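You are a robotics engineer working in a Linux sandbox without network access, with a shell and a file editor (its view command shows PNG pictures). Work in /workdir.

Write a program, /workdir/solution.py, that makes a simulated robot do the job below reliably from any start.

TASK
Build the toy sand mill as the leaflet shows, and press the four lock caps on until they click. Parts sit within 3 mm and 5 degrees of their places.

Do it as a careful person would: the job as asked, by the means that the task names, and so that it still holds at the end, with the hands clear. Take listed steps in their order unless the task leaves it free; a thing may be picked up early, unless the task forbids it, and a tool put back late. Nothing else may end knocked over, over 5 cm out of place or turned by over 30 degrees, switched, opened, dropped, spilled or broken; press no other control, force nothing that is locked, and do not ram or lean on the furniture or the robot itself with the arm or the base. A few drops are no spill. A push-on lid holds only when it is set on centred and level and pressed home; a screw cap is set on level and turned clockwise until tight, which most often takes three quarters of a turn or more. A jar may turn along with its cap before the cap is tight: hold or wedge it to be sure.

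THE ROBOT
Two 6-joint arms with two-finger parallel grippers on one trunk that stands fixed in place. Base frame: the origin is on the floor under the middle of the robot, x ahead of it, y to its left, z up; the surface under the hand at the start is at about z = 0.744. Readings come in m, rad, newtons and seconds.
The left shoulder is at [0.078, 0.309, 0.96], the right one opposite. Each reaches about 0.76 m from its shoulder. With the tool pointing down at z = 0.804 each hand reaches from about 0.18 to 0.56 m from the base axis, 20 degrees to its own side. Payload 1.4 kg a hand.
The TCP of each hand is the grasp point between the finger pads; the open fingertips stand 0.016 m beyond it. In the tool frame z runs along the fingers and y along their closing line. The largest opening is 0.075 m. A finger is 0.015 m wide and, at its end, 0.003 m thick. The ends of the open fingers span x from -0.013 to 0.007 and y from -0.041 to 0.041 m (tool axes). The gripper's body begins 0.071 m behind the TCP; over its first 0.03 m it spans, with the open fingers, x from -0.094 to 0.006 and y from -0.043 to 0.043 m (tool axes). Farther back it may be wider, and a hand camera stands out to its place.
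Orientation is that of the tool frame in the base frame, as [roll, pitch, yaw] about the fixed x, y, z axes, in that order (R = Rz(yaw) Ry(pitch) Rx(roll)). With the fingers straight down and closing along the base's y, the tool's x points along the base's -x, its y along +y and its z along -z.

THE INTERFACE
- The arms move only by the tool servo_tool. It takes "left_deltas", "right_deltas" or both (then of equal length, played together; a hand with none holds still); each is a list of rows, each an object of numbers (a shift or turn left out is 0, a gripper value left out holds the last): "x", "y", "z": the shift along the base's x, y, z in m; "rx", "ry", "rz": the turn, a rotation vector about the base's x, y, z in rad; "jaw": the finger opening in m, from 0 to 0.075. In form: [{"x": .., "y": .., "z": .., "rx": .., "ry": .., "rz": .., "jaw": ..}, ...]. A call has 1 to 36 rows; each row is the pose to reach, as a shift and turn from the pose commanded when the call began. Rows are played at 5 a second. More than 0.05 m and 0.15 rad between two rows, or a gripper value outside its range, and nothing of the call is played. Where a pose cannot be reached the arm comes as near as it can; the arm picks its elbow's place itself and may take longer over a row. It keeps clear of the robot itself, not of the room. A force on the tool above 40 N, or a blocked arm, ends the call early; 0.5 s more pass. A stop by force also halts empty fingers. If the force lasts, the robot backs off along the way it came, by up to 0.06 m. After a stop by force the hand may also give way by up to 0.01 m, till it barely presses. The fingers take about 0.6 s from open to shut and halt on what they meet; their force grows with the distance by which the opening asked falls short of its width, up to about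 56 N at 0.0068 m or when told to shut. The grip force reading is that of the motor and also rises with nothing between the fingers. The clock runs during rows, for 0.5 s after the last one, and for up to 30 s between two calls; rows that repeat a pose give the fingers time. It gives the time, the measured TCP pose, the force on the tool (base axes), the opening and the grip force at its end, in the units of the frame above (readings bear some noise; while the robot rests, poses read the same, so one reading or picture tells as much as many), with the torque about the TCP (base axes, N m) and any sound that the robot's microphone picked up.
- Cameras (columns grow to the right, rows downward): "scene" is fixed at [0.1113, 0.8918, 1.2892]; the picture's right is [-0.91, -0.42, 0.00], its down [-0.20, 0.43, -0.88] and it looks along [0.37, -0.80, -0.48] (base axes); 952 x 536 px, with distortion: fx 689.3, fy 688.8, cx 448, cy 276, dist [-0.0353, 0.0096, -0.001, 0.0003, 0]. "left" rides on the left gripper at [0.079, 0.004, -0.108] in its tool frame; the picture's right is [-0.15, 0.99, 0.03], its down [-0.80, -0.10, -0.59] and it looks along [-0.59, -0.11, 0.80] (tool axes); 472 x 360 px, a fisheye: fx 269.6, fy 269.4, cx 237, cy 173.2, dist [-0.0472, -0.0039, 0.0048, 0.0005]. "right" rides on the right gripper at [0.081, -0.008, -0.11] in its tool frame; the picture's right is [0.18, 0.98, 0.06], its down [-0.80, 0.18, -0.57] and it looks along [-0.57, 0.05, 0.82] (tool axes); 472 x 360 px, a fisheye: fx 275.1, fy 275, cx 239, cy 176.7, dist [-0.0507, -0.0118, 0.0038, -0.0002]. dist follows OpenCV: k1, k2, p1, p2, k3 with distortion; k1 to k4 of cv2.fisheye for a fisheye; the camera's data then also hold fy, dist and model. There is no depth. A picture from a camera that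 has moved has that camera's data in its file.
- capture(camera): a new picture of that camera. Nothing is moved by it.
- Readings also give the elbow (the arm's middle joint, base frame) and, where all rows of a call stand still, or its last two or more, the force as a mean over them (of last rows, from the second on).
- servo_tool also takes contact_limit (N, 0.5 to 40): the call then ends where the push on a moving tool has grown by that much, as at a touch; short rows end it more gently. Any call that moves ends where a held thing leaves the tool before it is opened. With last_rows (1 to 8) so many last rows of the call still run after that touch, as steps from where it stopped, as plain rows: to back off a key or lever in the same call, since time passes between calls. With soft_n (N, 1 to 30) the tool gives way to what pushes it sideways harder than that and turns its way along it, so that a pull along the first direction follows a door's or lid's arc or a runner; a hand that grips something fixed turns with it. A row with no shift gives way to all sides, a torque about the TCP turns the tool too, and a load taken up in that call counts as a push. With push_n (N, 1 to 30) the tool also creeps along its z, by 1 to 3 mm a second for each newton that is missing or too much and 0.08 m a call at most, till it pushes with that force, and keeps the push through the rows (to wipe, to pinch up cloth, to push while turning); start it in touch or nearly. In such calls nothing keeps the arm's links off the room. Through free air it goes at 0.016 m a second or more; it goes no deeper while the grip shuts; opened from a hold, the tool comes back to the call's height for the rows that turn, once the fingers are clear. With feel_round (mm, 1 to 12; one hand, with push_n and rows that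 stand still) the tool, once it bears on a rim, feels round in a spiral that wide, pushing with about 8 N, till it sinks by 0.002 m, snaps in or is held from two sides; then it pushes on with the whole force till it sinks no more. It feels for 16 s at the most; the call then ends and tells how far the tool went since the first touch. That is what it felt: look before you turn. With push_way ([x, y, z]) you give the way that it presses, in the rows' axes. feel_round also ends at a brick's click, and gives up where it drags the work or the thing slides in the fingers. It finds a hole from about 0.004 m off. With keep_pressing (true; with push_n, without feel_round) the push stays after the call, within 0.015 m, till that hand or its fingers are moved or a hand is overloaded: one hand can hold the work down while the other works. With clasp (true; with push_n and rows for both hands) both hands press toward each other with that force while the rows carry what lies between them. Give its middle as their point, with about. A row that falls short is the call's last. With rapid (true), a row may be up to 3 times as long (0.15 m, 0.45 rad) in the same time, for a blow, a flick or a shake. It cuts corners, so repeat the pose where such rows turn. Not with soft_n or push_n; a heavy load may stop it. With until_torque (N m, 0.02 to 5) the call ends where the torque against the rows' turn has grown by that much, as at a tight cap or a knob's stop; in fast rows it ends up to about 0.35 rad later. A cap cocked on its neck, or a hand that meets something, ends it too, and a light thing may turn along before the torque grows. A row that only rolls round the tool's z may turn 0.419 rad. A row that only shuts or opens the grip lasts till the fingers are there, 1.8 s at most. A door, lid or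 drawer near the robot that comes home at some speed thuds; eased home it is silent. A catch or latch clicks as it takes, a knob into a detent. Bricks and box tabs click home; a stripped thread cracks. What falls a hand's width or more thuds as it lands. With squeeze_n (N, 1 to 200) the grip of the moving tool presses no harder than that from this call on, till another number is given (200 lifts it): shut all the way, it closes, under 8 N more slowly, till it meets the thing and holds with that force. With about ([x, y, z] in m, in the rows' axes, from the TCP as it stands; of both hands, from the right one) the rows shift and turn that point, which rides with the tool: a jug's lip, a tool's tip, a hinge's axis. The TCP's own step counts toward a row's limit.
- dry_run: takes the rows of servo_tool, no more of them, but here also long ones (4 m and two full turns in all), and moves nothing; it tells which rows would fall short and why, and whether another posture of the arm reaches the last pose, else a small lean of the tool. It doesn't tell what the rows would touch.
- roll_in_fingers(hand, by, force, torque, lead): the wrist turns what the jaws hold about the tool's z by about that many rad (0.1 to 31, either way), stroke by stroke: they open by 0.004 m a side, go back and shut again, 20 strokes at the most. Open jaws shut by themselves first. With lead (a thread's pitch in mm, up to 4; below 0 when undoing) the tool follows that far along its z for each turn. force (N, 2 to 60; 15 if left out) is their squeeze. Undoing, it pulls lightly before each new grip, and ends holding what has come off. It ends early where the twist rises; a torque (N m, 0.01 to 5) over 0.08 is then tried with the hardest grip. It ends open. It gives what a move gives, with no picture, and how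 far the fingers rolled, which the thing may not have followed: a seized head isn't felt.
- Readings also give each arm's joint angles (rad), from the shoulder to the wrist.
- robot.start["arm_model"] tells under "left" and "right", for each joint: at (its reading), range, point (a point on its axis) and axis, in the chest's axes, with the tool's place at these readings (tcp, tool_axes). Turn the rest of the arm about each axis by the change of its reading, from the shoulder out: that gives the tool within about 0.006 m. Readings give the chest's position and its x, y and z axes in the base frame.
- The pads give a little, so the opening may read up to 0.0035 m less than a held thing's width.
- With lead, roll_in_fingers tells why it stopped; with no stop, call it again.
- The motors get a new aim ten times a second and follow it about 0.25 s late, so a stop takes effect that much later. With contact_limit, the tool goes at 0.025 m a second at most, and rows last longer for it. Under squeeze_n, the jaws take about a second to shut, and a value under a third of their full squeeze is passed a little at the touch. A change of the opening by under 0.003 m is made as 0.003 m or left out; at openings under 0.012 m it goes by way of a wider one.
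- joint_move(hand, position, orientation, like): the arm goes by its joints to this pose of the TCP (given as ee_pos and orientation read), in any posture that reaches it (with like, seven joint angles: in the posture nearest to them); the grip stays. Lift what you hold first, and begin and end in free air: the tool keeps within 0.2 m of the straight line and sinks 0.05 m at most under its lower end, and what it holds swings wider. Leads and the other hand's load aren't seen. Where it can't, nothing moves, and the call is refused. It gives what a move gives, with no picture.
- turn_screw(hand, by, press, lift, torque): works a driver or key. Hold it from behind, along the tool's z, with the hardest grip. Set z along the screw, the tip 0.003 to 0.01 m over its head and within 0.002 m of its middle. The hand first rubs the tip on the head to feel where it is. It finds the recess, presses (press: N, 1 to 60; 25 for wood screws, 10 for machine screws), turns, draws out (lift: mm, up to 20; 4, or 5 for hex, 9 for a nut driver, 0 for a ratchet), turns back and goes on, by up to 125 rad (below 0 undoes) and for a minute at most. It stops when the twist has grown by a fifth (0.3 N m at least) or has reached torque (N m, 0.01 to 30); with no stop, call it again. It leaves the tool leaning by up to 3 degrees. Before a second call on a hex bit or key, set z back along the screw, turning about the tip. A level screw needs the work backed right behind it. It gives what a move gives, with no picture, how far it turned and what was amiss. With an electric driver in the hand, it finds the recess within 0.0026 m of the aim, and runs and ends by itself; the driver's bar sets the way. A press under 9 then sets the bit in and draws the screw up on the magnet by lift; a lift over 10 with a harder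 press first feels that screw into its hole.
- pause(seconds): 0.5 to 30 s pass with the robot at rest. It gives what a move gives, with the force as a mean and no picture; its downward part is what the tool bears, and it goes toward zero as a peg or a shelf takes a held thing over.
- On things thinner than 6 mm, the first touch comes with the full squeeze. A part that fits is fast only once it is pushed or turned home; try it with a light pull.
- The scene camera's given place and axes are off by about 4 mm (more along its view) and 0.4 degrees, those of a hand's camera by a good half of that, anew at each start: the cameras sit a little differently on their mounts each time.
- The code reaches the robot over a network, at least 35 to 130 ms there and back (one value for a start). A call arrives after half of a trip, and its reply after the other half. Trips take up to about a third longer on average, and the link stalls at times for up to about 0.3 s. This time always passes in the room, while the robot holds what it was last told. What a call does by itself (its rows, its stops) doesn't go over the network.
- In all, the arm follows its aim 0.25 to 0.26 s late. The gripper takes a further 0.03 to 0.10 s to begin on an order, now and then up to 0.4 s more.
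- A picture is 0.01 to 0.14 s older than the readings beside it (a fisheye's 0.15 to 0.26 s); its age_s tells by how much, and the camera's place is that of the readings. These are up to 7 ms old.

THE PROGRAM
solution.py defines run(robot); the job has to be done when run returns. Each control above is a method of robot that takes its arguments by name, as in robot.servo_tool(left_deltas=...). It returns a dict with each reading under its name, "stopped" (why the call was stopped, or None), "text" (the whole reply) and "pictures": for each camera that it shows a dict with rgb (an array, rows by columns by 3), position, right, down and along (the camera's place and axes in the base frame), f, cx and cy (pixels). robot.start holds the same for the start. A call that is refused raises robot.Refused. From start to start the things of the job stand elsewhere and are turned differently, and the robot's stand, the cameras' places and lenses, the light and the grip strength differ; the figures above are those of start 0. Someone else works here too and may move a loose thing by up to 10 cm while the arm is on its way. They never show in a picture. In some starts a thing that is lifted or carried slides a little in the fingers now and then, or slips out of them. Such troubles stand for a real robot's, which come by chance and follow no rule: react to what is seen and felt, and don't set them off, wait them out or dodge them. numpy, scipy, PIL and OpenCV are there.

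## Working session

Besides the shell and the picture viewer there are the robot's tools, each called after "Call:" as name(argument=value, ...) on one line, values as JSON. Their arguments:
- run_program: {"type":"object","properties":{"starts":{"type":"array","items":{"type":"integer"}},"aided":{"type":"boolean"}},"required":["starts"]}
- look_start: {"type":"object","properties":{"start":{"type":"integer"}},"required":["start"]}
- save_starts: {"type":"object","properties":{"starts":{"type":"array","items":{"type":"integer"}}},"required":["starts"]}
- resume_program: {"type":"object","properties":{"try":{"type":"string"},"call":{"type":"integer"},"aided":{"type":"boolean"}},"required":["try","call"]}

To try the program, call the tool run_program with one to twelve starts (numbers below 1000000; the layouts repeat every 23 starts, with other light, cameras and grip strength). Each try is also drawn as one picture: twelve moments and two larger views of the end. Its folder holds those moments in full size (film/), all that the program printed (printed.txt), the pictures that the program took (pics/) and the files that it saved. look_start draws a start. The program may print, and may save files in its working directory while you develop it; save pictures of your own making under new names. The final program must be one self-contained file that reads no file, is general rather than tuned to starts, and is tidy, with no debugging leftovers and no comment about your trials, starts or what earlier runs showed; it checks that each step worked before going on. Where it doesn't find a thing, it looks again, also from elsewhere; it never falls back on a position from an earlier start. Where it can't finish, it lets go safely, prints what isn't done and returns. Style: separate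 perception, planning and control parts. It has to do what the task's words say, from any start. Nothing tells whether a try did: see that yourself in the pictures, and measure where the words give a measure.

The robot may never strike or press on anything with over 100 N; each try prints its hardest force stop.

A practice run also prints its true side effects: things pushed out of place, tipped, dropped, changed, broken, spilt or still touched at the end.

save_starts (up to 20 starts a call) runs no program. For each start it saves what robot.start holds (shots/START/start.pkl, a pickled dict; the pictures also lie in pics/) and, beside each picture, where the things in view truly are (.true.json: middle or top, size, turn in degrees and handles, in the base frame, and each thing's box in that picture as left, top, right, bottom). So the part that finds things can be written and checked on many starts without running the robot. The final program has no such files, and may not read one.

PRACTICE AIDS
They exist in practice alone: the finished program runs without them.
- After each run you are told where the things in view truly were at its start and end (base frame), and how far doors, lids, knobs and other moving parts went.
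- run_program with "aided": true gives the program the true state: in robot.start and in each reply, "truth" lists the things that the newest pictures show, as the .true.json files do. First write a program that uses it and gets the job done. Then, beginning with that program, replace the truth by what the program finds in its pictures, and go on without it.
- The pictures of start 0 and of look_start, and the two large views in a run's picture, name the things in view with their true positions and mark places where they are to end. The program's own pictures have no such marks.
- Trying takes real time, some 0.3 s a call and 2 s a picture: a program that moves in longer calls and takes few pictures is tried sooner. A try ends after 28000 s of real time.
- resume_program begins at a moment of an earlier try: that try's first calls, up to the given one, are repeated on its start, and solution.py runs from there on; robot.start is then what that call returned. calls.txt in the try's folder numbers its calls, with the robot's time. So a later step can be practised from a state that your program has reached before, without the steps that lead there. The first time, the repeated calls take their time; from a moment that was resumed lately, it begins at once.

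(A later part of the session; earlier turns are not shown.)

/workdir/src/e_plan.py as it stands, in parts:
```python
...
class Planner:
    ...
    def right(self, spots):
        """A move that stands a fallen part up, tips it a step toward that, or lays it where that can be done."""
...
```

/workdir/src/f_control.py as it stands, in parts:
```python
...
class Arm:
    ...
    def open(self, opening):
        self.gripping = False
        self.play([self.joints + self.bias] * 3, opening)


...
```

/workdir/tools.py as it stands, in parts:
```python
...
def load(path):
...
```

View /workdir/runs/034_start166/film.png

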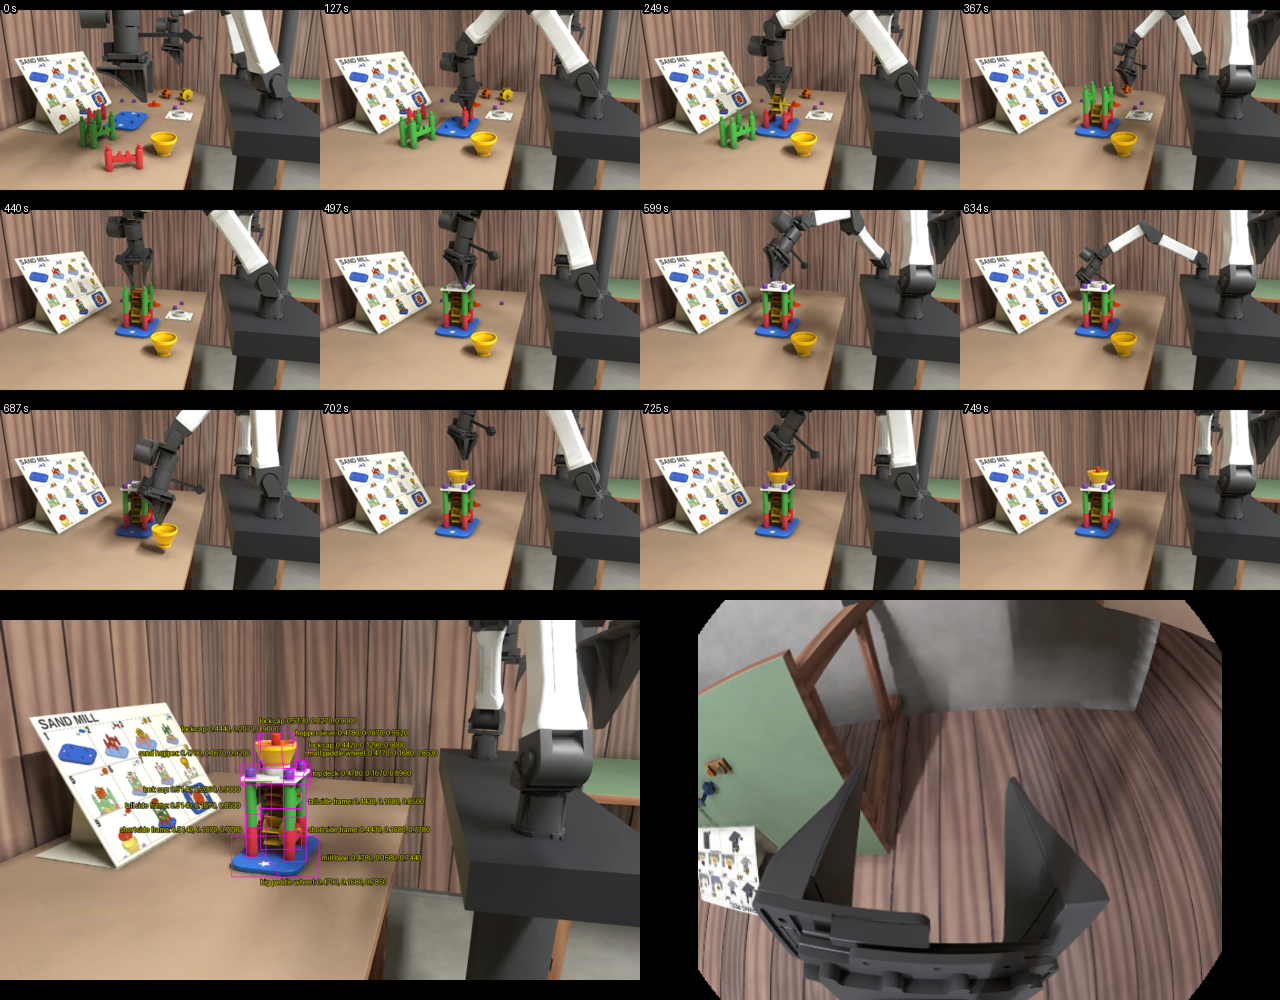

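Call:
run_program(starts=[178,179,180,181,182,183,184,185,186,187,188])

```text
start 178: the program ran to its end; ended at 782 s after 412 calls; force stops 0; side effects: none; picture: runs/035_start178/film.png
truly, at the start (base frame, m): mill base middle [0.476, 0.057, 0.761], turned -162.0 degrees; short side frame middle [0.65, 0.143, 0.782], turned -3.0 degrees; short side frame middle [0.632, 0.206, 0.782], turned 12.0 degrees; big paddle wheel middle [0.476, -0.134, 0.782], turned 117.0 degrees; tall side frame middle [0.441, 0.264, 0.796], turned -118.0 degrees; tall side frame middle [0.623, 0.317, 0.796], turned -48.0 degrees; small paddle wheel middle [0.544, 0.447, 0.773], turned -26.0 degrees; top deck middle [0.666, 0.009, 0.759], turned -43.0 degrees; sand hopper middle [0.649, -0.235, 0.775], turned 5.0 degrees; hopper sieve middle [0.4, -0.371, 0.76], turned -68.0 degrees; lock cap middle [0.371, -0.245, 0.756], turned 31.0 degrees; lock cap middle [0.456, -0.229, 0.756], turned 177.0 degrees; lock cap middle [0.529, -0.391, 0.756], turned 65.0 degrees; lock cap middle [0.759, -0.116, 0.756], turned 163.0 degrees
truly, at the end (base frame, m): mill base middle [0.475, 0.057, 0.761], turned -162.0 degrees; short side frame middle [0.485, 0.025, 0.793], turned 19.0 degrees; short side frame middle [0.464, 0.089, 0.793], turned 19.0 degrees; big paddle wheel middle [0.475, 0.057, 0.8], turned -162.0 degrees; tall side frame middle [0.464, 0.089, 0.862], turned -161.0 degrees; tall side frame middle [0.485, 0.025, 0.862], turned -161.0 degrees; small paddle wheel middle [0.475, 0.058, 0.865], turned 19.0 degrees; top deck middle [0.475, 0.057, 0.905], turned 19.0 degrees; sand hopper middle [0.649, -0.235, 0.775], turned 5.0 degrees;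 hopper sieve middle [0.4, -0.371, 0.76], turned -68.0 degrees; lock cap middle [0.5, 0.102, 0.909], turned 113.0 degrees; lock cap middle [0.521, 0.037, 0.909], turned -172.0 degrees; lock cap middle [0.449, 0.013, 0.909], turned 46.0 degrees; lock cap middle [0.755, -0.126, 0.757], turned -83.0 degrees; leaflet middle [0.874, 0.016, 0.881], turned -82.0 degrees
Setback: stopped in row 7 (right hand): the held thing left the tool; the commanded pose is now the measured one
Setback: the fingers don't get to the top deck
Setback: the lock cap isn't where it was
Setback: stopped in row 8 (right hand): the arm was blocked; the commanded pose is now the measured one
Setback: the right arm falls short
Setback: the right arm falls short
Setback: the right arm falls short
Setback: the lock cap has moved
Setback: the right arm falls short
Setback: the right arm falls short
Setback: the right arm falls short
Setback: the right arm falls short
Setback: the right arm falls short
Setback: the right arm falls short
Setback: the right arm falls short
Setback: the right arm falls short
Not fitted: lock cap, sand hopper, hopper sieve

start 179: the program ran to its end; ended at 1010 s after 604 calls; force stops 0; side effects: none; picture: runs/035_start179/film.png
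truly, at the start (base frame, m): mill base middle [0.535, 0.068, 0.748], turned -53.0 degrees; short side frame middle [0.63, 0.297, 0.77], turned 103.0 degrees; short side frame middle [0.49, 0.278, 0.77], turned -112.0 degrees; big paddle wheel middle [0.428, 0.394, 0.77], turned 106.0 degrees; tall side frame middle [0.711, 0.344, 0.784], turned -89.0 degrees; tall side frame middle [0.342, 0.245, 0.784], turned 108.0 degrees; small paddle wheel middle [0.654, -0.259, 0.761], turned -43.0 degrees; top deck middle [0.504, -0.165, 0.747], turned 169.0 degrees; sand hopper middle [0.352, -0.17, 0.762], turned 149.0 degrees; hopper sieve middle [0.518, -0.324, 0.747], turned 90.0 degrees; lock cap middle [0.398, -0.248, 0.744], turned -148.0 degrees; lock cap middle [0.63, -0.135, 0.744], turned 16.0 degrees; lock cap middle [0.302, 0.087, 0.744], turned 73.0 degrees; lock cap middle [0.398, 0.172, 0.744], turned 110.0 degrees
truly, at the end (base frame, m): mill base middle [0.531, 0.069, 0.748], turned -54.0 degrees; short side frame middle [0.558, 0.089, 0.781], turned 126.0 degrees; short side frame middle [0.504, 0.049, 0.781], turned 126.0 degrees; big paddle wheel middle [0.531, 0.069, 0.787], turned -54.0 degrees; tall side frame middle [0.558, 0.089, 0.849], turned -54.0 degrees; tall side frame middle [0.504, 0.049, 0.849], turned 126.0 degrees; small paddle wheel middle [0.531, 0.068, 0.852], turned 126.0 degrees; top deck middle [0.531, 0.068, 0.893], turned 126.0 degrees; sand hopper middle [0.531, 0.068, 0.915], turned 175.0 degrees; hopper sieve middle [0.531, 0.069, 0.946], turned 123.0 degrees; lock cap middle [0.58, 0.058, 0.896], turned 169.0 degrees; lock cap middle [0.526, 0.019, 0.896], turned -16.0 degrees; lock cap middle [0.537, 0.119, 0.896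], turned 99.0 degrees; lock cap middle [0.482, 0.08, 0.896], turned 80.0 degrees
Setback: the lock cap doesn't get to its seat
Setback: no way is seen to fit a lock cap
The sand mill is built, and all four caps clicked.

start 180: the program ran to its end; ended at 822 s after 472 calls; force stops 0; side effects: none; picture: runs/035_start180/film.png
truly, at the start (base frame, m): mill base middle [0.483, 0.114, 0.761], turned -93.0 degrees; short side frame middle [0.494, -0.024, 0.783], turned 164.0 degrees; short side frame middle [0.625, 0.17, 0.783], turned -76.0 degrees; big paddle wheel middle [0.323, 0.204, 0.782], turned -75.0 degrees; tall side frame middle [0.485, 0.287, 0.796], turned -110.0 degrees; tall side frame middle [0.596, 0.372, 0.796], turned -49.0 degrees; small paddle wheel middle [0.707, 0.337, 0.774], turned 114.0 degrees; top deck middle [0.318, 0.044, 0.759], turned -103.0 degrees; sand hopper middle [0.659, -0.211, 0.775], turned -101.0 degrees; hopper sieve middle [0.415, -0.294, 0.76], turned 23.0 degrees; lock cap middle [0.587, -0.074, 0.757], turned -114.0 degrees; lock cap middle [0.584, -0.204, 0.757], turned 75.0 degrees; lock cap middle [0.296, -0.326, 0.757], turned -20.0 degrees; lock cap middle [0.444, -0.227, 0.757], turned 74.0 degrees
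truly, at the end (base frame, m): mill base middle [0.484, 0.114, 0.761], turned -93.0 degrees; short side frame middle [0.451, 0.116, 0.794], turned 87.0 degrees; short side frame middle [0.518, 0.112, 0.794], turned -93.0 degrees; big paddle wheel middle [0.486, 0.113, 0.8], turned -93.0 degrees; tall side frame middle [0.451, 0.116, 0.861], turned 87.0 degrees; tall side frame middle [0.518, 0.112, 0.861], turned -93.0 degrees; small paddle wheel middle [0.486, 0.114, 0.864], turned 87.0 degrees; top deck middle [0.485, 0.114, 0.904], turned -93.0 degrees; sand hopper middle [0.484, 0.114, 0.926], turned -64.0 degrees; hopper sieve middle [0.484, 0.115, 0.957], turned 22.0 degrees; lock cap middle [0.52, 0.149, 0.908], turned -141.0 degrees; lock cap middle [0.516, 0.075, 0.908], turned 102.0 degrees; lock cap middle [0.453, 0.153, 0.907], turned 49.0 degrees; lock cap middle [0.449, 0.079, 0.907], turned 111.0 degrees
The sand mill is built, and all four caps clicked.

start 181: the program ran to its end; ended at 693 s after 413 calls; force stops 0; side effects: none; picture: runs/035_start181/film.png
truly, at the start (base frame, m): mill base middle [0.397, 0.023, 0.75], turned 84.0 degrees; short side frame middle [0.524, 0.238, 0.773], turned -179.0 degrees; short side frame middle [0.613, 0.236, 0.773], turned -81.0 degrees; big paddle wheel middle [0.543, -0.071, 0.772], turned 59.0 degrees; tall side frame middle [0.662, 0.085, 0.787], turned 94.0 degrees; tall side frame middle [0.426, 0.199, 0.787], turned -43.0 degrees; small paddle wheel middle [0.515, 0.397, 0.763], turned 154.0 degrees; top deck middle [0.585, -0.221, 0.748], turned -149.0 degrees; sand hopper middle [0.39, -0.172, 0.765], turned -112.0 degrees; hopper sieve middle [0.403, -0.276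, 0.749], turned 116.0 degrees; lock cap middle [0.692, -0.234, 0.745], turned 6.0 degrees; lock cap middle [0.598, -0.417, 0.745], turned -27.0 degrees; lock cap middle [0.311, -0.071, 0.745], turned 138.0 degrees; lock cap middle [0.346, -0.362, 0.745], turned -169.0 degrees
truly, at the end (base frame, m): mill base middle [0.397, 0.023, 0.75], turned 84.0 degrees; short side frame middle [0.362, 0.026, 0.784], turned 84.0 degrees; short side frame middle [0.433, 0.019, 0.784], turned -96.0 degrees; big paddle wheel middle [0.398, 0.022, 0.791], turned 84.0 degrees; tall side frame middle [0.433, 0.018, 0.857], turned 84.0 degrees; tall side frame middle [0.362, 0.027, 0.857], turned -96.0 degrees; small paddle wheel middle [0.397, 0.022, 0.86], turned 83.0 degrees; top deck middle [0.398, 0.022, 0.902], turned -96.0 degrees; sand hopper middle [0.398, 0.021, 0.926], turned -99.0 degrees; hopper sieve middle [0.398, 0.021, 0.959], turned 162.0 degrees; lock cap middle [0.358, -0.013, 0.906], turned 35.0 degrees; lock cap middle [0.366, 0.066, 0.906], turned 63.0 degrees; lock cap middle [0.429, -0.021, 0.906], turned 136.0 degrees; lock cap middle [0.437, 0.058, 0.906], turned 149.0 degrees
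Setback: the sand hopper doesn't seem to sit right
The sand mill is built, and all four caps clicked.
May not sit exactly in place: sand hopper

start 182: the program ran to its end; ended at 819 s after 477 calls; force stops 0; side effects: none; picture: runs/035_start182/film.png
truly, at the start (base frame, m): mill base middle [0.422, 0.058, 0.761], turned -135.0 degrees; short side frame middle [0.397, 0.236, 0.782], turned 46.0 degrees; short side frame middle [0.614, 0.414, 0.782], turned 159.0 degrees; big paddle wheel middle [0.397, 0.396, 0.782], turned -123.0 degrees; tall side frame middle [0.331, 0.267, 0.796], turned -114.0 degrees; tall side frame middle [0.483, 0.227, 0.796], turned -92.0 degrees; small paddle wheel middle [0.544, -0.313, 0.773], turned -89.0 degrees; top deck middle [0.624, 0.077, 0.759], turned -86.0 degrees; sand hopper middle [0.578, -0.062, 0.775], turned -44.0 degrees; hopper sieve middle [0.413, -0.11, 0.76], turned 176.0 degrees; lock cap middle [0.372, -0.319, 0.756], turned -173.0 degrees; lock cap middle [0.496, -0.238, 0.756], turned 164.0 degrees; lock cap middle [0.373, -0.199, 0.756], turned -46.0 degrees; lock cap middle [0.264, -0.286, 0.756], turned -155.0 degrees
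truly, at the end (base frame, m): mill base middle [0.422, 0.058, 0.761], turned -135.0 degrees; short side frame middle [0.398, 0.081, 0.793], turned 45.0 degrees; short side frame middle [0.445, 0.034, 0.793], turned -135.0 degrees; big paddle wheel middle [0.422, 0.058, 0.799], turned -135.0 degrees; tall side frame middle [0.445, 0.034, 0.861], turned -135.0 degrees; tall side frame middle [0.398, 0.081, 0.861], turned 45.0 degrees; small paddle wheel middle [0.422, 0.056, 0.863], turned 45.0 degrees; top deck middle [0.421, 0.058, 0.903], turned -135.0 degrees; sand hopper middle [0.421, 0.058, 0.926], turned -27.0 degrees; hopper sieve middle [0.422, 0.058, 0.956], turned -179.0 degrees; lock cap middle [0.419, 0.007, 0.907], turned -87.0 degrees; lock cap middle [0.372, 0.054, 0.907], turned -161.0 degrees; lock cap middle [0.471, 0.06, 0.907], turned -12.0 degrees; lock cap middle [0.424, 0.107, 0.907], turned -128.0 degrees
The sand mill is built, and all four caps clicked.

start 183: the program ran to its end; ended at 762 s after 410 calls; force stops 0; side effects: none; picture: runs/035_start183/film.png
truly, at the start (base frame, m): mill base middle [0.335, 0.112, 0.744], turned 173.0 degrees; short side frame middle [0.471, 0.276, 0.766], turned 97.0 degrees; short side frame middle [0.403, 0.438, 0.766], turned 80.0 degrees; big paddle wheel middle [0.545, -0.393, 0.766], turned -11.0 degrees; tall side frame middle [0.393, 0.274, 0.781], turned -92.0 degrees; tall side frame middle [0.538, 0.035, 0.781], turned 51.0 degrees; small paddle wheel middle [0.518, 0.468, 0.757], turned -112.0 degrees; top deck middle [0.567, -0.195, 0.742], turned -11.0 degrees; sand hopper middle [0.416, -0.145, 0.759], turned 92.0 degrees; hopper sieve middle [0.333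, -0.431, 0.743], turned 48.0 degrees; lock cap middle [0.501, -0.272, 0.74], turned 17.0 degrees; lock cap middle [0.31, -0.154, 0.74], turned 102.0 degrees; lock cap middle [0.322, -0.054, 0.74], turned 156.0 degrees; lock cap middle [0.306, 0.01, 0.74], turned 135.0 degrees; leaflet middle [0.775, 0.05, 0.864], turned -89.0 degrees
truly, at the end (base frame, m): mill base middle [0.335, 0.112, 0.744], turned 173.0 degrees; short side frame middle [0.33, 0.077, 0.778], turned 173.0 degrees; short side frame middle [0.339, 0.146, 0.778], turned -7.0 degrees; big paddle wheel middle [0.335, 0.111, 0.785], turned -7.0 degrees; tall side frame middle [0.33, 0.077, 0.849], turned -7.0 degrees; tall side frame middle [0.339, 0.146, 0.849], turned -7.0 degrees; small paddle wheel middle [0.335, 0.112, 0.852], turned 173.0 degrees; top deck middle [0.334, 0.111, 0.894], turned -8.0 degrees; sand hopper middle [0.334, 0.112, 0.917], turned 128.0 degrees; hopper sieve middle [0.334, 0.111, 0.949], turned 74.0 degrees; lock cap middle [0.3, 0.151, 0.898], turned 91.0 degrees; lock cap middle [0.378, 0.141, 0.898], turned 140.0 degrees; lock cap middle [0.292, 0.082, 0.898], turned 97.0 degrees; lock cap middle [0.369, 0.072, 0.898], turned 152.0 degrees
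The sand mill is built, and all four caps clicked.

start 184: the program ran to its end; ended at 858 s after 467 calls; force stops 0; side effects: none; picture: runs/035_start184/film.png
truly, at the start (base frame, m): mill base middle [0.445, 0.115, 0.756], turned 86.0 degrees; short side frame middle [0.636, 0.216, 0.778], turned -39.0 degrees; short side frame middle [0.557, 0.429, 0.778], turned -177.0 degrees; big paddle wheel middle [0.702, -0.279, 0.778], turned 176.0 degrees; tall side frame middle [0.481, 0.292, 0.793], turned -94.0 degrees; tall side frame middle [0.552, 0.32, 0.793], turned -105.0 degrees; small paddle wheel middle [0.325, 0.208, 0.769], turned 13.0 degrees; top deck middle [0.515, -0.144, 0.755], turned -50.0 degrees; sand hopper middle [0.347, 0.348, 0.771], turned 26.0 degrees; hopper sieve middle [0.485, -0.26, 0.755], turned -42.0 degrees; lock cap middle [0.365, -0.206, 0.752], turned 38.0 degrees; lock cap middle [0.385, -0.132, 0.752], turned -153.0 degrees; lock cap middle [0.603, -0.322, 0.752], turned 87.0 degrees; lock cap middle [0.347, 0.054, 0.752], turned 90.0 degrees
truly, at the end (base frame, m): mill base middle [0.441, 0.116, 0.756], turned 85.0 degrees; short side frame middle [0.475, 0.113, 0.79], turned -94.0 degrees; short side frame middle [0.406, 0.119, 0.79], turned 85.0 degrees; big paddle wheel middle [0.441, 0.117, 0.796], turned -95.0 degrees; tall side frame middle [0.475, 0.114, 0.86], turned 85.0 degrees; tall side frame middle [0.406, 0.119, 0.86], turned 85.0 degrees; small paddle wheel middle [0.441, 0.117, 0.862], turned -95.0 degrees; top deck middle [0.44, 0.117, 0.904], turned -95.0 degrees; sand hopper middle [0.44, 0.116, 0.927], turned 16.0 degrees; hopper sieve middle [0.441, 0.116,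 0.958], turned 3.0 degrees; lock cap middle [0.472, 0.075, 0.907], turned 1.0 degrees; lock cap middle [0.403, 0.081, 0.907], turned -165.0 degrees; lock cap middle [0.41, 0.157, 0.907], turned 162.0 degrees; lock cap middle [0.478, 0.152, 0.907], turned 50.0 degrees
The sand mill is built, and all four caps clicked.

start 185: the program ran to its end; ended at 794 s after 479 calls; force stops 0; side effects: none; picture: runs/035_start185/film.png
truly, at the start (base frame, m): mill base middle [0.482, -0.018, 0.75], turned 172.0 degrees; short side frame middle [0.517, 0.129, 0.772], turned -113.0 degrees; short side frame middle [0.581, 0.14, 0.772], turned -97.0 degrees; big paddle wheel middle [0.64, -0.13, 0.772], turned 72.0 degrees; tall side frame middle [0.492, 0.388, 0.787], turned -108.0 degrees; tall side frame middle [0.458, 0.2, 0.787], turned -56.0 degrees; small paddle wheel middle [0.702, 0.321, 0.763], turned 114.0 degrees; top deck middle [0.399, -0.439, 0.749], turned -56.0 degrees; sand hopper middle [0.713, -0.493, 0.765], turned -105.0 degrees; hopper sieve middle [0.407, -0.312, 0.75], turned 137.0 degrees; lock cap middle [0.356, -0.277, 0.746], turned -159.0 degrees; lock cap middle [0.533, -0.157, 0.746], turned -63.0 degrees; lock cap middle [0.512, -0.434, 0.746], turned -87.0 degrees; lock cap middle [0.546, -0.294, 0.746], turned -46.0 degrees
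truly, at the end (base frame, m): mill base middle [0.48, -0.016, 0.75], turned 172.0 degrees; short side frame middle [0.475, -0.05, 0.784], turned 172.0 degrees; short side frame middle [0.485, 0.018, 0.784], turned 172.0 degrees; big paddle wheel middle [0.48, -0.016, 0.79], turned -8.0 degrees; tall side frame middle [0.475, -0.05, 0.853], turned 172.0 degrees; tall side frame middle [0.485, 0.018, 0.853], turned -8.0 degrees; small paddle wheel middle [0.48, -0.016, 0.856], turned -9.0 degrees; top deck middle [0.481, -0.016, 0.897], turned -8.0 degrees; sand hopper middle [0.481, -0.016, 0.919], turned -67.0 degrees; hopper sieve middle [0.481, -0.016, 0.951], turned 144.0 degrees; lock cap middle [0.438, -0.044, 0.9], turned -109.0 degrees; lock cap middle [0.447, 0.023, 0.9], turned -46.0 degrees; lock cap middle [0.523, 0.013, 0.9], turned -29.0 degrees; lock cap middle [0.513, -0.055, 0.9], turned -1.0 degrees
Setback: the small paddle wheel isn't where it was
The sand mill is built, and all four caps clicked.

start 186: the program ran to its end; ended at 662 s after 407 calls; force stops 0; side effects: none; picture: runs/035_start186/film.png
truly, at the start (base frame, m): mill base middle [0.564, 0.124, 0.748], turned -64.0 degrees; short side frame middle [0.552, 0.365, 0.771], turned 81.0 degrees; short side frame middle [0.658, 0.406, 0.771], turned -107.0 degrees; big paddle wheel middle [0.331, -0.16, 0.771], turned -75.0 degrees; tall side frame middle [0.473, 0.367, 0.785], turned -59.0 degrees; tall side frame middle [0.304, 0.343, 0.785], turned 52.0 degrees; small paddle wheel middle [0.387, 0.201, 0.762], turned -14.0 degrees; top deck middle [0.529, -0.191, 0.747], turned 130.0 degrees; sand hopper middle [0.41, 0.482, 0.763], turned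 97.0 degrees; hopper sieve middle [0.364, -0.026, 0.747], turned 163.0 degrees; lock cap middle [0.666, -0.074, 0.744], turned -110.0 degrees; lock cap middle [0.521, -0.096, 0.744], turned -17.0 degrees; lock cap middle [0.394, 0.033, 0.744], turned -109.0 degrees; lock cap middle [0.369, 0.069, 0.744], turned 83.0 degrees
truly, at the end (base frame, m): mill base middle [0.563, 0.124, 0.748], turned -64.0 degrees; short side frame middle [0.532, 0.109, 0.783], turned -64.0 degrees; short side frame middle [0.595, 0.139, 0.783], turned -64.0 degrees; big paddle wheel middle [0.563, 0.125, 0.789], turned -65.0 degrees; tall side frame middle [0.532, 0.109, 0.854], turned -64.0 degrees; tall side frame middle [0.595, 0.139, 0.854], turned 116.0 degrees; small paddle wheel middle [0.564, 0.124, 0.856], turned -65.0 degrees; top deck middle [0.564, 0.124, 0.899], turned 116.0 degrees; sand hopper middle [0.563, 0.124, 0.922], turned -6.0 degrees; hopper sieve middle [0.562, 0.123, 0.954], turned -176.0 degrees; lock cap middle [0.549, 0.074, 0.902], turned -90.0 degrees; lock cap middle [0.612, 0.104, 0.902], turned 19.0 degrees; lock cap middle [0.578, 0.175, 0.902], turned -57.0 degrees; lock cap middle [0.515, 0.144, 0.902], turned 97.0 degrees
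Setback: the sand hopper isn't where it was
The sand mill is built, and all four caps clicked.

start 187: the program ran to its end; ended at 753 s after 460 calls; force stops 0; side effects: none; picture: runs/035_start187/film.png
truly, at the start (base frame, m): mill base middle [0.451, 0.073, 0.758], turned -79.0 degrees; short side frame middle [0.595, 0.223, 0.781], turned 10.0 degrees; short side frame middle [0.472, 0.27, 0.781], turned -94.0 degrees; big paddle wheel middle [0.36, -0.291, 0.78], turned 81.0 degrees; tall side frame middle [0.434, 0.299, 0.795], turned -98.0 degrees; tall side frame middle [0.498, 0.503, 0.795], turned -172.0 degrees; small paddle wheel middle [0.488, -0.335, 0.771], turned -164.0 degrees; top deck middle [0.487, -0.114, 0.756], turned -45.0 degrees; sand hopper middle [0.336, 0.256, 0.773], turned 23.0 degrees; hopper sieve middle [0.303, -0.1, 0.757], turned 22.0 degrees; lock cap middle [0.255, 0.098, 0.754], turned 51.0 degrees; lock cap middle [0.301, -0.227, 0.754], turned 147.0 degrees; lock cap middle [0.286, 0.007, 0.754], turned -34.0 degrees; lock cap middle [0.268, -0.284, 0.754], turned 4.0 degrees
truly, at the end (base frame, m): mill base middle [0.451, 0.073, 0.758], turned -79.0 degrees; short side frame middle [0.417, 0.066, 0.792], turned -78.0 degrees; short side frame middle [0.486, 0.08, 0.792], turned -78.0 degrees; big paddle wheel middle [0.452, 0.074, 0.799], turned 102.0 degrees; tall side frame middle [0.486, 0.081, 0.864], turned 102.0 degrees; tall side frame middle [0.416, 0.067, 0.864], turned 102.0 degrees; small paddle wheel middle [0.452, 0.073, 0.867], turned 101.0 degrees; top deck middle [0.451, 0.074, 0.909], turned -79.0 degrees; sand hopper middle [0.451, 0.074, 0.933], turned -58.0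 degrees; hopper sieve middle [0.452, 0.074, 0.965], turned 66.0 degrees; lock cap middle [0.478, 0.119, 0.913], turned -159.0 degrees; lock cap middle [0.494, 0.042, 0.913], turned -146.0 degrees; lock cap middle [0.425, 0.028, 0.913], turned -25.0 degrees; lock cap middle [0.408, 0.105, 0.913], turned 81.0 degrees
The sand mill is built, and all four caps clicked.

start 188: the program ran to its end; ended at 629 s after 381 calls; force stops 0; side effects: none; picture: runs/035_start188/film.png
truly, at the start (base frame, m): mill base middle [0.535, 0.224, 0.762], turned -175.0 degrees; short side frame middle [0.531, 0.437, 0.784], turned -56.0 degrees; short side frame middle [0.281, 0.247, 0.784], turned -21.0 degrees; big paddle wheel middle [0.232, 0.501, 0.784], turned -25.0 degrees; tall side frame middle [0.452, 0.602, 0.798], turned 90.0 degrees; tall side frame middle [0.315, 0.463, 0.798], turned -58.0 degrees; small paddle wheel middle [0.42, 0.488, 0.775], turned -66.0 degrees; top deck middle [0.616, -0.013, 0.76], turned 137.0 degrees; sand hopper middle [0.266, -0.141, 0.776], turned -131.0 degrees; hopper sieve middle [0.398, 0.013, 0.761], turned -65.0 degrees; lock cap middle [0.435, -0.272, 0.758], turned -35.0 degrees; lock cap middle [0.358, 0.175, 0.758], turned 102.0 degrees; lock cap middle [0.279, -0.031, 0.758], turned 144.0 degrees; lock cap middle [0.346, 0.112, 0.758], turned 16.0 degrees; leaflet middle [0.746, 0.329, 0.882], turned -86.0 degrees
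truly, at the end (base frame, m): mill base middle [0.536, 0.224, 0.762], turned -175.0 degrees; short side frame middle [0.533, 0.258, 0.795], turned 5.0 degrees; short side frame middle [0.539, 0.19, 0.795], turned 5.0 degrees; big paddle wheel middle [0.536, 0.224, 0.802], turned 5.0 degrees; tall side frame middle [0.533, 0.258, 0.865], turned 6.0 degrees; tall side frame middle [0.539, 0.189, 0.865], turned -175.0 degrees; small paddle wheel middle [0.537, 0.223, 0.867], turned -175.0 degrees; top deck middle [0.536, 0.224, 0.908], turned -175.0 degrees; sand hopper middle [0.535, 0.224, 0.931], turned -78.0 degrees; hopper sieve middle [0.535, 0.224, 0.962], turned -32.0 degrees; lock cap middle [0.495, 0.254, 0.912], turned 18.0 degrees; lock cap middle [0.501, 0.186, 0.912], turned 107.0 degrees; lock cap middle [0.571, 0.261, 0.912], turned -136.0 degrees; lock cap middle [0.577, 0.193, 0.912], turned 86.0 degrees
The sand mill is built, and all four caps clicked.
```

View /workdir/runs/035_start178/film.png

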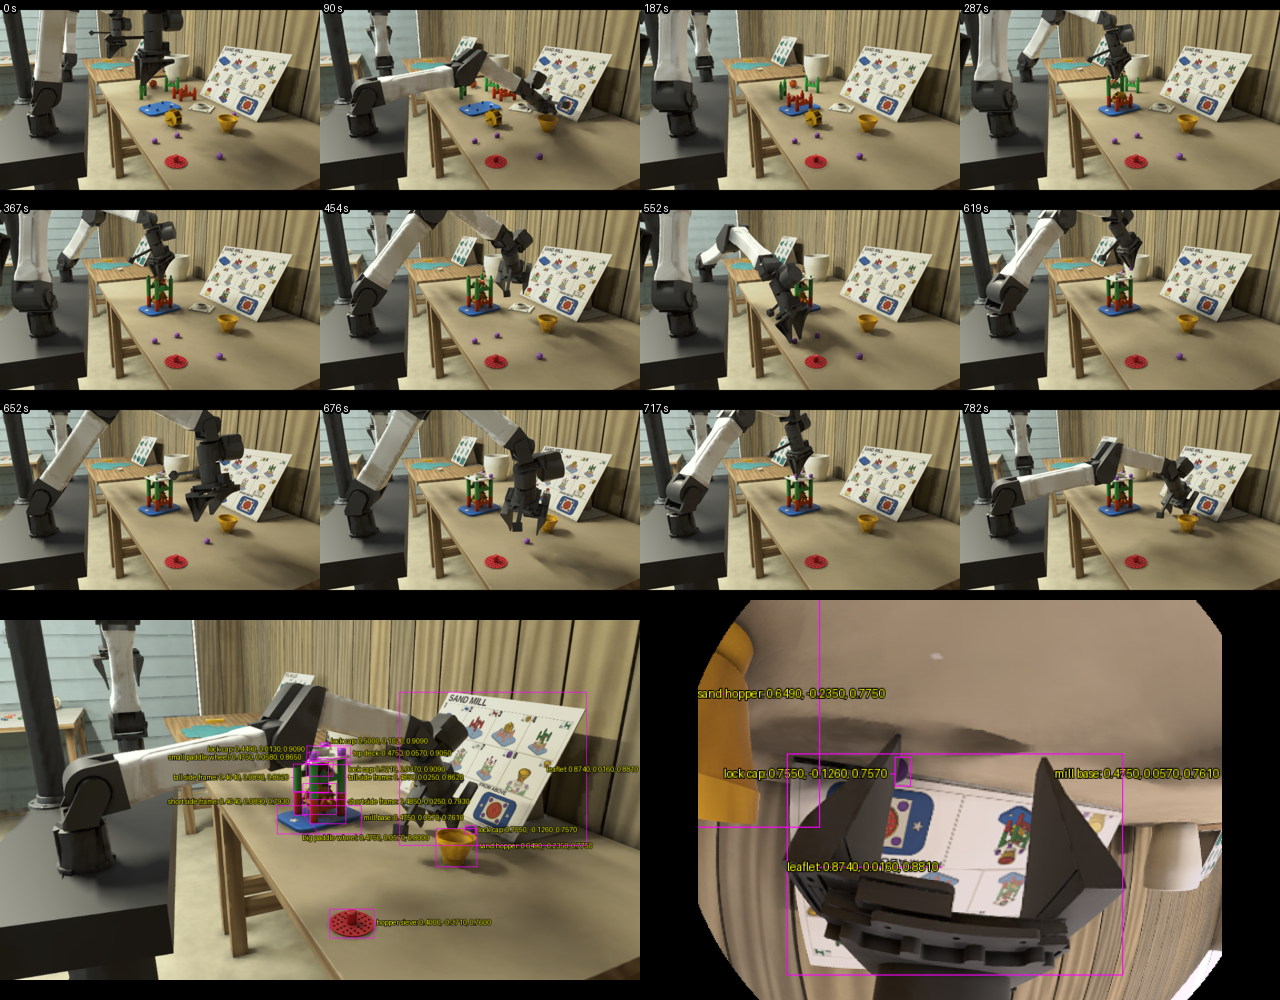

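```bash
cd /workdir && tail -75 runs/035_start178/calls.txt | tr '\n' ';'; echo; sed -n 80,131p src/f_control.py; sed -n '/^class Kinematics/,$p' src/a_head.py
```

```text
338 634.4 s servo_tool;339 636.8 s servo_tool;340 636.8 s capture;341 636.9 s capture;342 646.0 s servo_tool;343 646.0 s capture;344 646.8 s capture;345 651.5 s servo_tool;346 651.6 s capture;347 651.6 s capture;348 657.5 s servo_tool;349 657.5 s capture;350 657.6 s capture;351 669.1 s servo_tool;352 669.2 s capture;353 669.2 s capture;354 675.5 s servo_tool;355 675.5 s capture;356 675.6 s capture;357 688.0 s servo_tool;358 688.1 s capture;359 690.5 s servo_tool;360 690.6 s capture;361 692.0 s servo_tool;362 693.4 s servo_tool;363 694.8 s servo_tool;364 696.2 s servo_tool;365 697.8 s servo_tool;366 699.8 s servo_tool;367 699.9 s capture;368 699.9 s capture;369 705.6 s servo_tool;370 705.6 s capture;371 705.7 s capture;372 708.0 s servo_tool;373 709.4 s servo_tool;374 710.8 s servo_tool;375 712.1 s servo_tool;376 713.5 s servo_tool;377 713.5 s capture;378 713.6 s capture;379 715.2 s servo_tool;380 716.5 s servo_tool;381 716.6 s capture;382 716.7 s capture;383 718.8 s servo_tool;384 721.4 s servo_tool;385 724.0 s servo_tool;386 725.1 s servo_tool;387 727.5 s servo_tool;388 727.6 s capture;389 727.6 s capture;390 735.7 s servo_tool;391 735.8 s capture;392 738.5 s servo_tool;393 738.6 s capture;394 741.0 s servo_tool;395 743.2 s servo_tool;396 745.4 s servo_tool;397 747.8 s servo_tool;398 750.4 s servo_tool;399 753.0 s servo_tool;400 759.1 s servo_tool;401 761.8 s servo_tool;402 765.1 s servo_tool;403 770.9 s servo_tool;404 770.9 s capture;405 773.2 s servo_tool;406 774.5 s servo_tool;407 775.8 s servo_tool;408 777.1 s servo_tool;409 778.4 s servo_tool;410 779.8 s servo_tool;411 780.8 s servo_tool;412 781.7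 s servo_tool;
        taught = free * (np.abs(last - turned_at) > 0.012)
        self.lessons += taught
        lesson = taught * np.clip(last - self.joints, -0.01, 0.01) * np.maximum(1 / (self.lessons + 3), 0.1)
        self.bias, self.friction = self.bias + lesson, self.friction + 0.7 * lesson * way

    def travel_to(self, q, jaw=None):
        """Go to these joint angles over everything, and ease in at the end."""
        path = [self.joints] + route(self.rig.world, self.hand, q, max(self.gap, jaw or 0))
        first = [path[0] + share * (path[1] - path[0]) for share in (0.15, 0.45)] * (len(path) > 2)
        self.follow(first + path[1:-1] + [q + share * (path[-2] - q) for share in (0.45, 0.15, 0)], jaw)

    def travel(self, T, jaw=None):
        self.travel_to(self.model.joints_for(T), jaw)

    def bearing(self, q, force, focus):
        """How far the commands have to lead the joints for a point on the tool to press down with this force."""
        return -force * self.kin.jacobian(self.model.corrected(q, self.way)[0], focus)[2] / self.STIFFNESS

    def yielding(self, focus):
        """How far a point on the tool gives way for each newton that pushes it up."""
        return -self.kin.jacobian(self.joints, focus)[:3] @ self.bearing(self.joints, 1.0, focus)

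    def glide(self, T, pace=0.008, free=True, force=0.0):
        """Go straight and slowly to a near pose; with a force, the fingertips press down on the way."""
        start, step = self.tool, difference(T, self.tool)
        count = int(max(np.linalg.norm(step[:3]) / pace, np.linalg.norm(step[3:]) / 0.04)) + 2
        path = [self.model.joints_for(moved(start, step * share)) for share in np.linspace(0, 1, count + 1)]
        end = self.model.joints_for(T, np.sign(path[-1] - path[-2]))
        blend = np.linspace(self.joints - path[0], end - path[-1], count + 1)
        self.follow([q + self.bearing(q, force, TIP_LENGTH * MM * EZ) for q in (path + blend)[1:]], free=free)

    def miss(self, T, focus):
        """Shift of a point on the tool, and turn, that are still needed to reach a pose."""
        return difference(T @ pose(focus), self.tool @ pose(focus))

    def nudge(self, T, focus, weights, free=True):
        """A small, exact move. Every joint that moves adds scatter, so only the joints that pay are used."""
        error, best = self.miss(T, focus), (np.inf, None)
        J = self.kin.jacobian(self.joints, focus) * weights[:, None]
        noise = (J ** 2).sum(0) * self.SCATTER ** 2
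        for used in map(np.array, itertools.product((0, 1), repeat=6)):
            solve = np.linalg.solve((J * used).T @ (J * used) + 1e-5 * np.eye(6), (J * used).T)
            rest = J @ solve @ (error * weights) - error * weights
            if used.any():
                best = min(best, (rest @ rest + noise @ used, solve), key=lambda b: b[0])
        start, q = self.kin.forward(self.joints) @ pose(focus), self.joints
        for _ in range(3):
            q = q + best[1] @ (difference(moved(start, error), self.kin.forward(q) @ pose(focus)) * weights)
        if self.kin.slack(q) < 0.03 or np.abs(q - self.joints).max() > 0.3:
            q = self.model.joints_for(T)
        self.follow(np.linspace(self.joints, q, int(np.linalg.norm(error[:3]) / 0.004) + 3)[1:], free=free)

class Kinematics:
    """Closed-form model of one arm. Joints: yaw, shoulder, elbow, wrist pitch, wrist swing, roll."""

    OFFSET, UPPER, FORE, FORE_BEND, WRIST = 0.02, 0.264, 0.2523, -0.24, 0.0743
    TCP = np.array([0.044, 0.0, 0.166])
    LOW = np.array([-1.9, -1.0, 0.36, -1.535, -1.535, -2.059])
    HIGH = np.array([1.9, 2.059, 2.9, 1.535, 1.535, 2.059])

    def __init__(self, hand, start):
        self.hand = hand
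        axis_point = start["arm_model"][hand]["point"][0]
        self.origin = np.array([axis_point[0], axis_point[1], round(start["chest position"][2], 3)])

    def joints(self, reply):
        """The joint angles that fit both the joint readings and the finer reading of the tool's pose."""
        q, s = reply[self.hand + "_joint angles"], -1 if self.hand == "left" else 1
        q = np.array([s * q[0], q[1], q[3], q[4], s * (q[5] - math.pi / 2), s * q[6]])
        weights = np.array([12, 12, 12, 2, 2, 2])
        J, error = self.jacobian(q) * weights[:, None], difference(read_pose(reply, self.hand), self.forward(q))
        return q + np.linalg.solve(J.T @ J + np.eye(6), J.T @ (error * weights))

    def chain(self, q):
        """Tool pose, and a point on and the direction of each joint's axis."""
        yaw = rot(EZ * q[0])
        out, side = yaw[:, 0], yaw[:, 1]
        along = lambda angle: out * math.sin(angle) + EZ * math.cos(angle)
        shoulder = self.origin + self.OFFSET * out
        elbow = shoulder + self.UPPER * along(q[1])
        wrist = elbow + self.FORE * along(q[1] + q[2] + self.FORE_BEND)
        pitch = q[1] + q[2] + q[3]
        centre = wrist + self.WRIST * along(pitch)
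        pitched = yaw @ rot(EY * pitch)
        tool = pitched @ rot(EX * q[4]) @ rot(EZ * q[5])
        points = np.array([self.origin, shoulder, elbow, wrist, centre, centre])
        axes = np.array([EZ, side, side, side, pitched[:, 0], tool[:, 2]])
        return pose(centre + tool @ self.TCP, tool), points, axes

    def limbs(self, q):
        """Kinds and poses of the arm's bodies from the shoulder to the wrist."""
        _, points, axes = self.chain(q)
        ways = np.vstack([np.diff(points[1:5], axis=0), -axes[4]])
        return [(kind, pose(point, turning(EZ, way)))
                for kind, point, way in zip(("link", "link", "wrist", "motor"), points[1:], ways)]

    def forward(self, q):
        return self.chain(q)[0]

    def jacobian(self, q, point=(0, 0, 0)):
        """Slopes of the shift of a point on the tool, and of the tool's turn."""
        T, points, axes = self.chain(q)
        return np.vstack([np.cross(axes, apply(T, point) - points).T, axes.T])

    def inverse(self, T):
        """Joint angles for one tool pose or a stack of them. Beyond reach the elbow is at its limit."""
        R = T[..., :3, :3]
        x, y, z = np.moveaxis(T[..., :3, 3] - R @ self.TCP - self.origin, -1, 0)
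        yaw = np.arctan2(y, x)
        cos, sin = np.cos(yaw)[..., None], np.sin(yaw)[..., None]
        out, side = cos * R[..., 0, :] + sin * R[..., 1, :], cos * R[..., 1, :] - sin * R[..., 0, :]
        swing, roll = -np.arcsin(np.clip(side[..., 2], -1, 1)), np.arctan2(side[..., 0], side[..., 1])
        pitch = np.arctan2(out[..., 2], R[..., 2, 2]) % (2 * math.pi)
        r, h = np.hypot(x, y) - self.OFFSET - self.WRIST * np.sin(pitch), z - self.WRIST * np.cos(pitch)
        cos_bend = (r * r + h * h - self.UPPER ** 2 - self.FORE ** 2) / (2 * self.UPPER * self.FORE)
        bend = np.arccos(np.clip(cos_bend, -1, math.cos(self.LOW[2] + self.FORE_BEND)))
        shoulder = np.arctan2(r, h) - np.arctan2(self.FORE * np.sin(bend), self.UPPER + self.FORE * np.cos(bend))
        elbow = bend - self.FORE_BEND
        return np.stack([yaw, shoulder, elbow, pitch - shoulder - elbow, swing, roll], -1)

    def slack(self, q):
        """Distance in rad to the nearest joint limit."""
        return np.minimum(q - self.LOW, self.HIGH - q).min(-1)

    def nearest(self, T, margin=0.05):
        """Joint angles that put the tool at this pose, leaning it as little as the joints' limits ask for."""
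        side = unit(np.cross(EZ, T[:3, 3] - self.origin))
        q, lean = self.inverse(T), 0.0
        for step in (0.03, 0.001) if self.slack(q) < margin else ():
            leans = np.array(sorted(lean + step * np.arange(-30, 31), key=abs))
            poses = np.tile(T, (len(leans), 1, 1))
            poses[:, :3, :3] = Rotation.from_rotvec(np.outer(leans, side)).as_matrix() @ T[:3, :3]
            options = self.inverse(poses)
            best = np.minimum(self.slack(options), margin).argmax()
            q, lean = options[best], leans[best]
        return np.clip(q, self.LOW, self.HIGH)
```

```bash
cd /workdir && cat > solution.py <<'EOF'
def run(robot):
    print("\n".join(l for l in robot.start["text"].splitlines() if not l.startswith("left") and not l.startswith("chest"))[:1500])
EOF
python3 - <<'EOF'
import json,glob
for f in sorted(glob.glob('/workdir/runs/035_start178/pics/*right.json'))[-4:]:
    d=json.load(open(f));print(f,d['position'],d['along'])
EOF
```

```text
/workdir/runs/035_start178/pics/413_right.json [0.343, -0.0269, 1.0366] [0.8167, 0.308, -0.488]
/workdir/runs/035_start178/pics/416_right.json [0.5699, -0.1663, 0.8054] [0.9639, 0.2409, -0.1134]
/workdir/runs/035_start178/pics/418_right.json [0.5788, -0.1621, 0.7945] [0.9653, 0.2536, -0.0624]
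/workdir/runs/035_start178/pics/430_right.json [0.5757, -0.2062, 0.7953] [0.865, 0.478, -0.152]
```

Call:
resume_program(try="035_start178", call=392)

```text
start 178: the program ran to its end; ended at 739 s after 0 calls; force stops 0; side effects: none; picture: runs/036_start178/film.png
truly, at the start (base frame, m): mill base middle [0.476, 0.057, 0.761], turned -162.0 degrees; short side frame middle [0.65, 0.143, 0.782], turned -3.0 degrees; short side frame middle [0.632, 0.206, 0.782], turned 12.0 degrees; big paddle wheel middle [0.476, -0.134, 0.782], turned 117.0 degrees; tall side frame middle [0.441, 0.264, 0.796], turned -118.0 degrees; tall side frame middle [0.623, 0.317, 0.796], turned -48.0 degrees; small paddle wheel middle [0.544, 0.447, 0.773], turned -26.0 degrees; top deck middle [0.666, 0.009, 0.759], turned -43.0 degrees; sand hopper middle [0.649, -0.235, 0.775], turned 5.0 degrees; hopper sieve middle [0.4, -0.371, 0.76], turned -68.0 degrees; lock cap middle [0.371, -0.245, 0.756], turned 31.0 degrees; lock cap middle [0.456, -0.229, 0.756], turned 177.0 degrees; lock cap middle [0.529, -0.391, 0.756], turned 65.0 degrees; lock cap middle [0.759, -0.116, 0.756], turned 163.0 degrees
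truly, at the end (base frame, m): mill base middle [0.475, 0.057, 0.761], turned -162.0 degrees; short side frame middle [0.485, 0.025, 0.793], turned 19.0 degrees; short side frame middle [0.464, 0.089, 0.793], turned 19.0 degrees; big paddle wheel middle [0.475, 0.057, 0.8], turned -162.0 degrees; tall side frame middle [0.464, 0.089, 0.862], turned -161.0 degrees; tall side frame middle [0.485, 0.025, 0.862], turned -161.0 degrees; small paddle wheel middle [0.475, 0.058, 0.865], turned 19.0 degrees; top deck middle [0.475, 0.057, 0.905], turned 19.0 degrees; sand hopper middle [0.649, -0.235, 0.775], turned 5.0 degrees; hopper sieve middle [0.4, -0.371, 0.76], turned -68.0 degrees; lock cap middle [0.5, 0.102, 0.909], turned 113.0 degrees; lock cap middle [0.521, 0.037, 0.909], turned -172.0 degrees; lock cap middle [0.449, 0.013, 0.909], turned 46.0 degrees; lock cap middle [0.716, -0.132, 0.756], turned 162.0 degrees; leaflet middle [0.874, 0.016, 0.881], turned -82.0 degrees
time: 738.5
right_ee_pos: [0.7101, -0.1301, 0.7742]
right_orientation: [-3.121, 0.78, -2.948]
right_force: [9.0, 1.5, 1.3]
right_moment: [-0.02, 0.07, 0.02]
right_finger_gap: 0.0374
right_grip_force: 0.1
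right_joint angles: [0.271, 1.616, 0.0, 0.084, 0.663, 1.646, 0.054]
right_elbow: [0.333, -0.2241, 0.9479]
right joints allow a turn about the tool's z of: [1.92, -2.094]
```

Call:
resume_program(try="035_start178", call=394)

```text
start 178: the program ran to its end; ended at 741 s after 0 calls; force stops 0; side effects: none; picture: runs/037_start178/film.png
truly, at the start (base frame, m): mill base middle [0.476, 0.057, 0.761], turned -162.0 degrees; short side frame middle [0.65, 0.143, 0.782], turned -3.0 degrees; short side frame middle [0.632, 0.206, 0.782], turned 12.0 degrees; big paddle wheel middle [0.476, -0.134, 0.782], turned 117.0 degrees; tall side frame middle [0.441, 0.264, 0.796], turned -118.0 degrees; tall side frame middle [0.623, 0.317, 0.796], turned -48.0 degrees; small paddle wheel middle [0.544, 0.447, 0.773], turned -26.0 degrees; top deck middle [0.666, 0.009, 0.759], turned -43.0 degrees; sand hopper middle [0.649, -0.235, 0.775], turned 5.0 degrees; hopper sieve middle [0.4, -0.371, 0.76], turned -68.0 degrees; lock cap middle [0.371, -0.245, 0.756], turned 31.0 degrees; lock cap middle [0.456, -0.229, 0.756], turned 177.0 degrees; lock cap middle [0.529, -0.391, 0.756], turned 65.0 degrees; lock cap middle [0.759, -0.116, 0.756], turned 163.0 degrees
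truly, at the end (base frame, m): mill base middle [0.475, 0.057, 0.761], turned -162.0 degrees; short side frame middle [0.485, 0.025, 0.793], turned 19.0 degrees; short side frame middle [0.464, 0.089, 0.793], turned 19.0 degrees; big paddle wheel middle [0.475, 0.057, 0.8], turned -162.0 degrees; tall side frame middle [0.485, 0.025, 0.862], turned -161.0 degrees; small paddle wheel middle [0.475, 0.058, 0.865], turned 19.0 degrees; top deck middle [0.475, 0.057, 0.905], turned 19.0 degrees; sand hopper middle [0.649, -0.235, 0.775], turned 5.0 degrees; hopper sieve middle [0.4, -0.371, 0.76], turned -68.0 degrees; lock cap middle [0.716, -0.132, 0.756], turned 162.0 degrees; leaflet middle [0.874, 0.016, 0.881], turned -82.0 degrees
time: 741.0
right_ee_pos: [0.7127, -0.1266, 0.7687]
right_orientation: [-3.117, 0.798, -2.952]
right_force: [8.6, 1.4, 0.8]
right_moment: [-0.07, 0.06, 0.08]
right_finger_gap: 0.0374
right_grip_force: 0.1
right_joint angles: [0.276, 1.632, 0.0, 0.084, 0.632, 1.656, 0.059]
right_elbow: [0.333, -0.2231, 0.9439]
right joints allow a turn about the tool's z of: [1.92, -2.094]
```

Call:
resume_program(try="035_start178", call=395)

```text
start 178: the program ran to its end; ended at 743 s after 0 calls; force stops 0; side effects: none; picture: runs/038_start178/film.png
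truly, at the start (base frame, m): mill base middle [0.476, 0.057, 0.761], turned -162.0 degrees; short side frame middle [0.65, 0.143, 0.782], turned -3.0 degrees; short side frame middle [0.632, 0.206, 0.782], turned 12.0 degrees; big paddle wheel middle [0.476, -0.134, 0.782], turned 117.0 degrees; tall side frame middle [0.441, 0.264, 0.796], turned -118.0 degrees; tall side frame middle [0.623, 0.317, 0.796], turned -48.0 degrees; small paddle wheel middle [0.544, 0.447, 0.773], turned -26.0 degrees; top deck middle [0.666, 0.009, 0.759], turned -43.0 degrees; sand hopper middle [0.649, -0.235, 0.775], turned 5.0 degrees; hopper sieve middle [0.4, -0.371, 0.76], turned -68.0 degrees; lock cap middle [0.371, -0.245, 0.756], turned 31.0 degrees; lock cap middle [0.456, -0.229, 0.756], turned 177.0 degrees; lock cap middle [0.529, -0.391, 0.756], turned 65.0 degrees; lock cap middle [0.759, -0.116, 0.756], turned 163.0 degrees
truly, at the end (base frame, m): mill base middle [0.475, 0.057, 0.761], turned -162.0 degrees; short side frame middle [0.485, 0.025, 0.793], turned 19.0 degrees; short side frame middle [0.464, 0.089, 0.793], turned 19.0 degrees; big paddle wheel middle [0.475, 0.057, 0.8], turned -162.0 degrees; tall side frame middle [0.485, 0.025, 0.862], turned -161.0 degrees; small paddle wheel middle [0.475, 0.058, 0.865], turned 19.0 degrees; top deck middle [0.475, 0.057, 0.905], turned 19.0 degrees; sand hopper middle [0.649, -0.235, 0.775], turned 5.0 degrees; hopper sieve middle [0.4, -0.371, 0.76], turned -68.0 degrees; lock cap middle [0.716, -0.132, 0.756], turned 162.0 degrees; leaflet middle [0.874, 0.016, 0.881], turned -82.0 degrees
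time: 743.2
right_ee_pos: [0.7123, -0.129, 0.7648]
right_orientation: [-3.115, 0.792, -2.946]
right_force: [5.1, 0.6, 5.2]
right_moment: [0.06, 0.11, 0.07]
right_finger_gap: 0.0374
right_grip_force: 0.1
right_joint angles: [0.272, 1.637, 0.0, 0.084, 0.632, 1.651, 0.054]
right_elbow: [0.333, -0.2241, 0.9419]
right joints allow a turn about the tool's z of: [1.92, -2.094]
```

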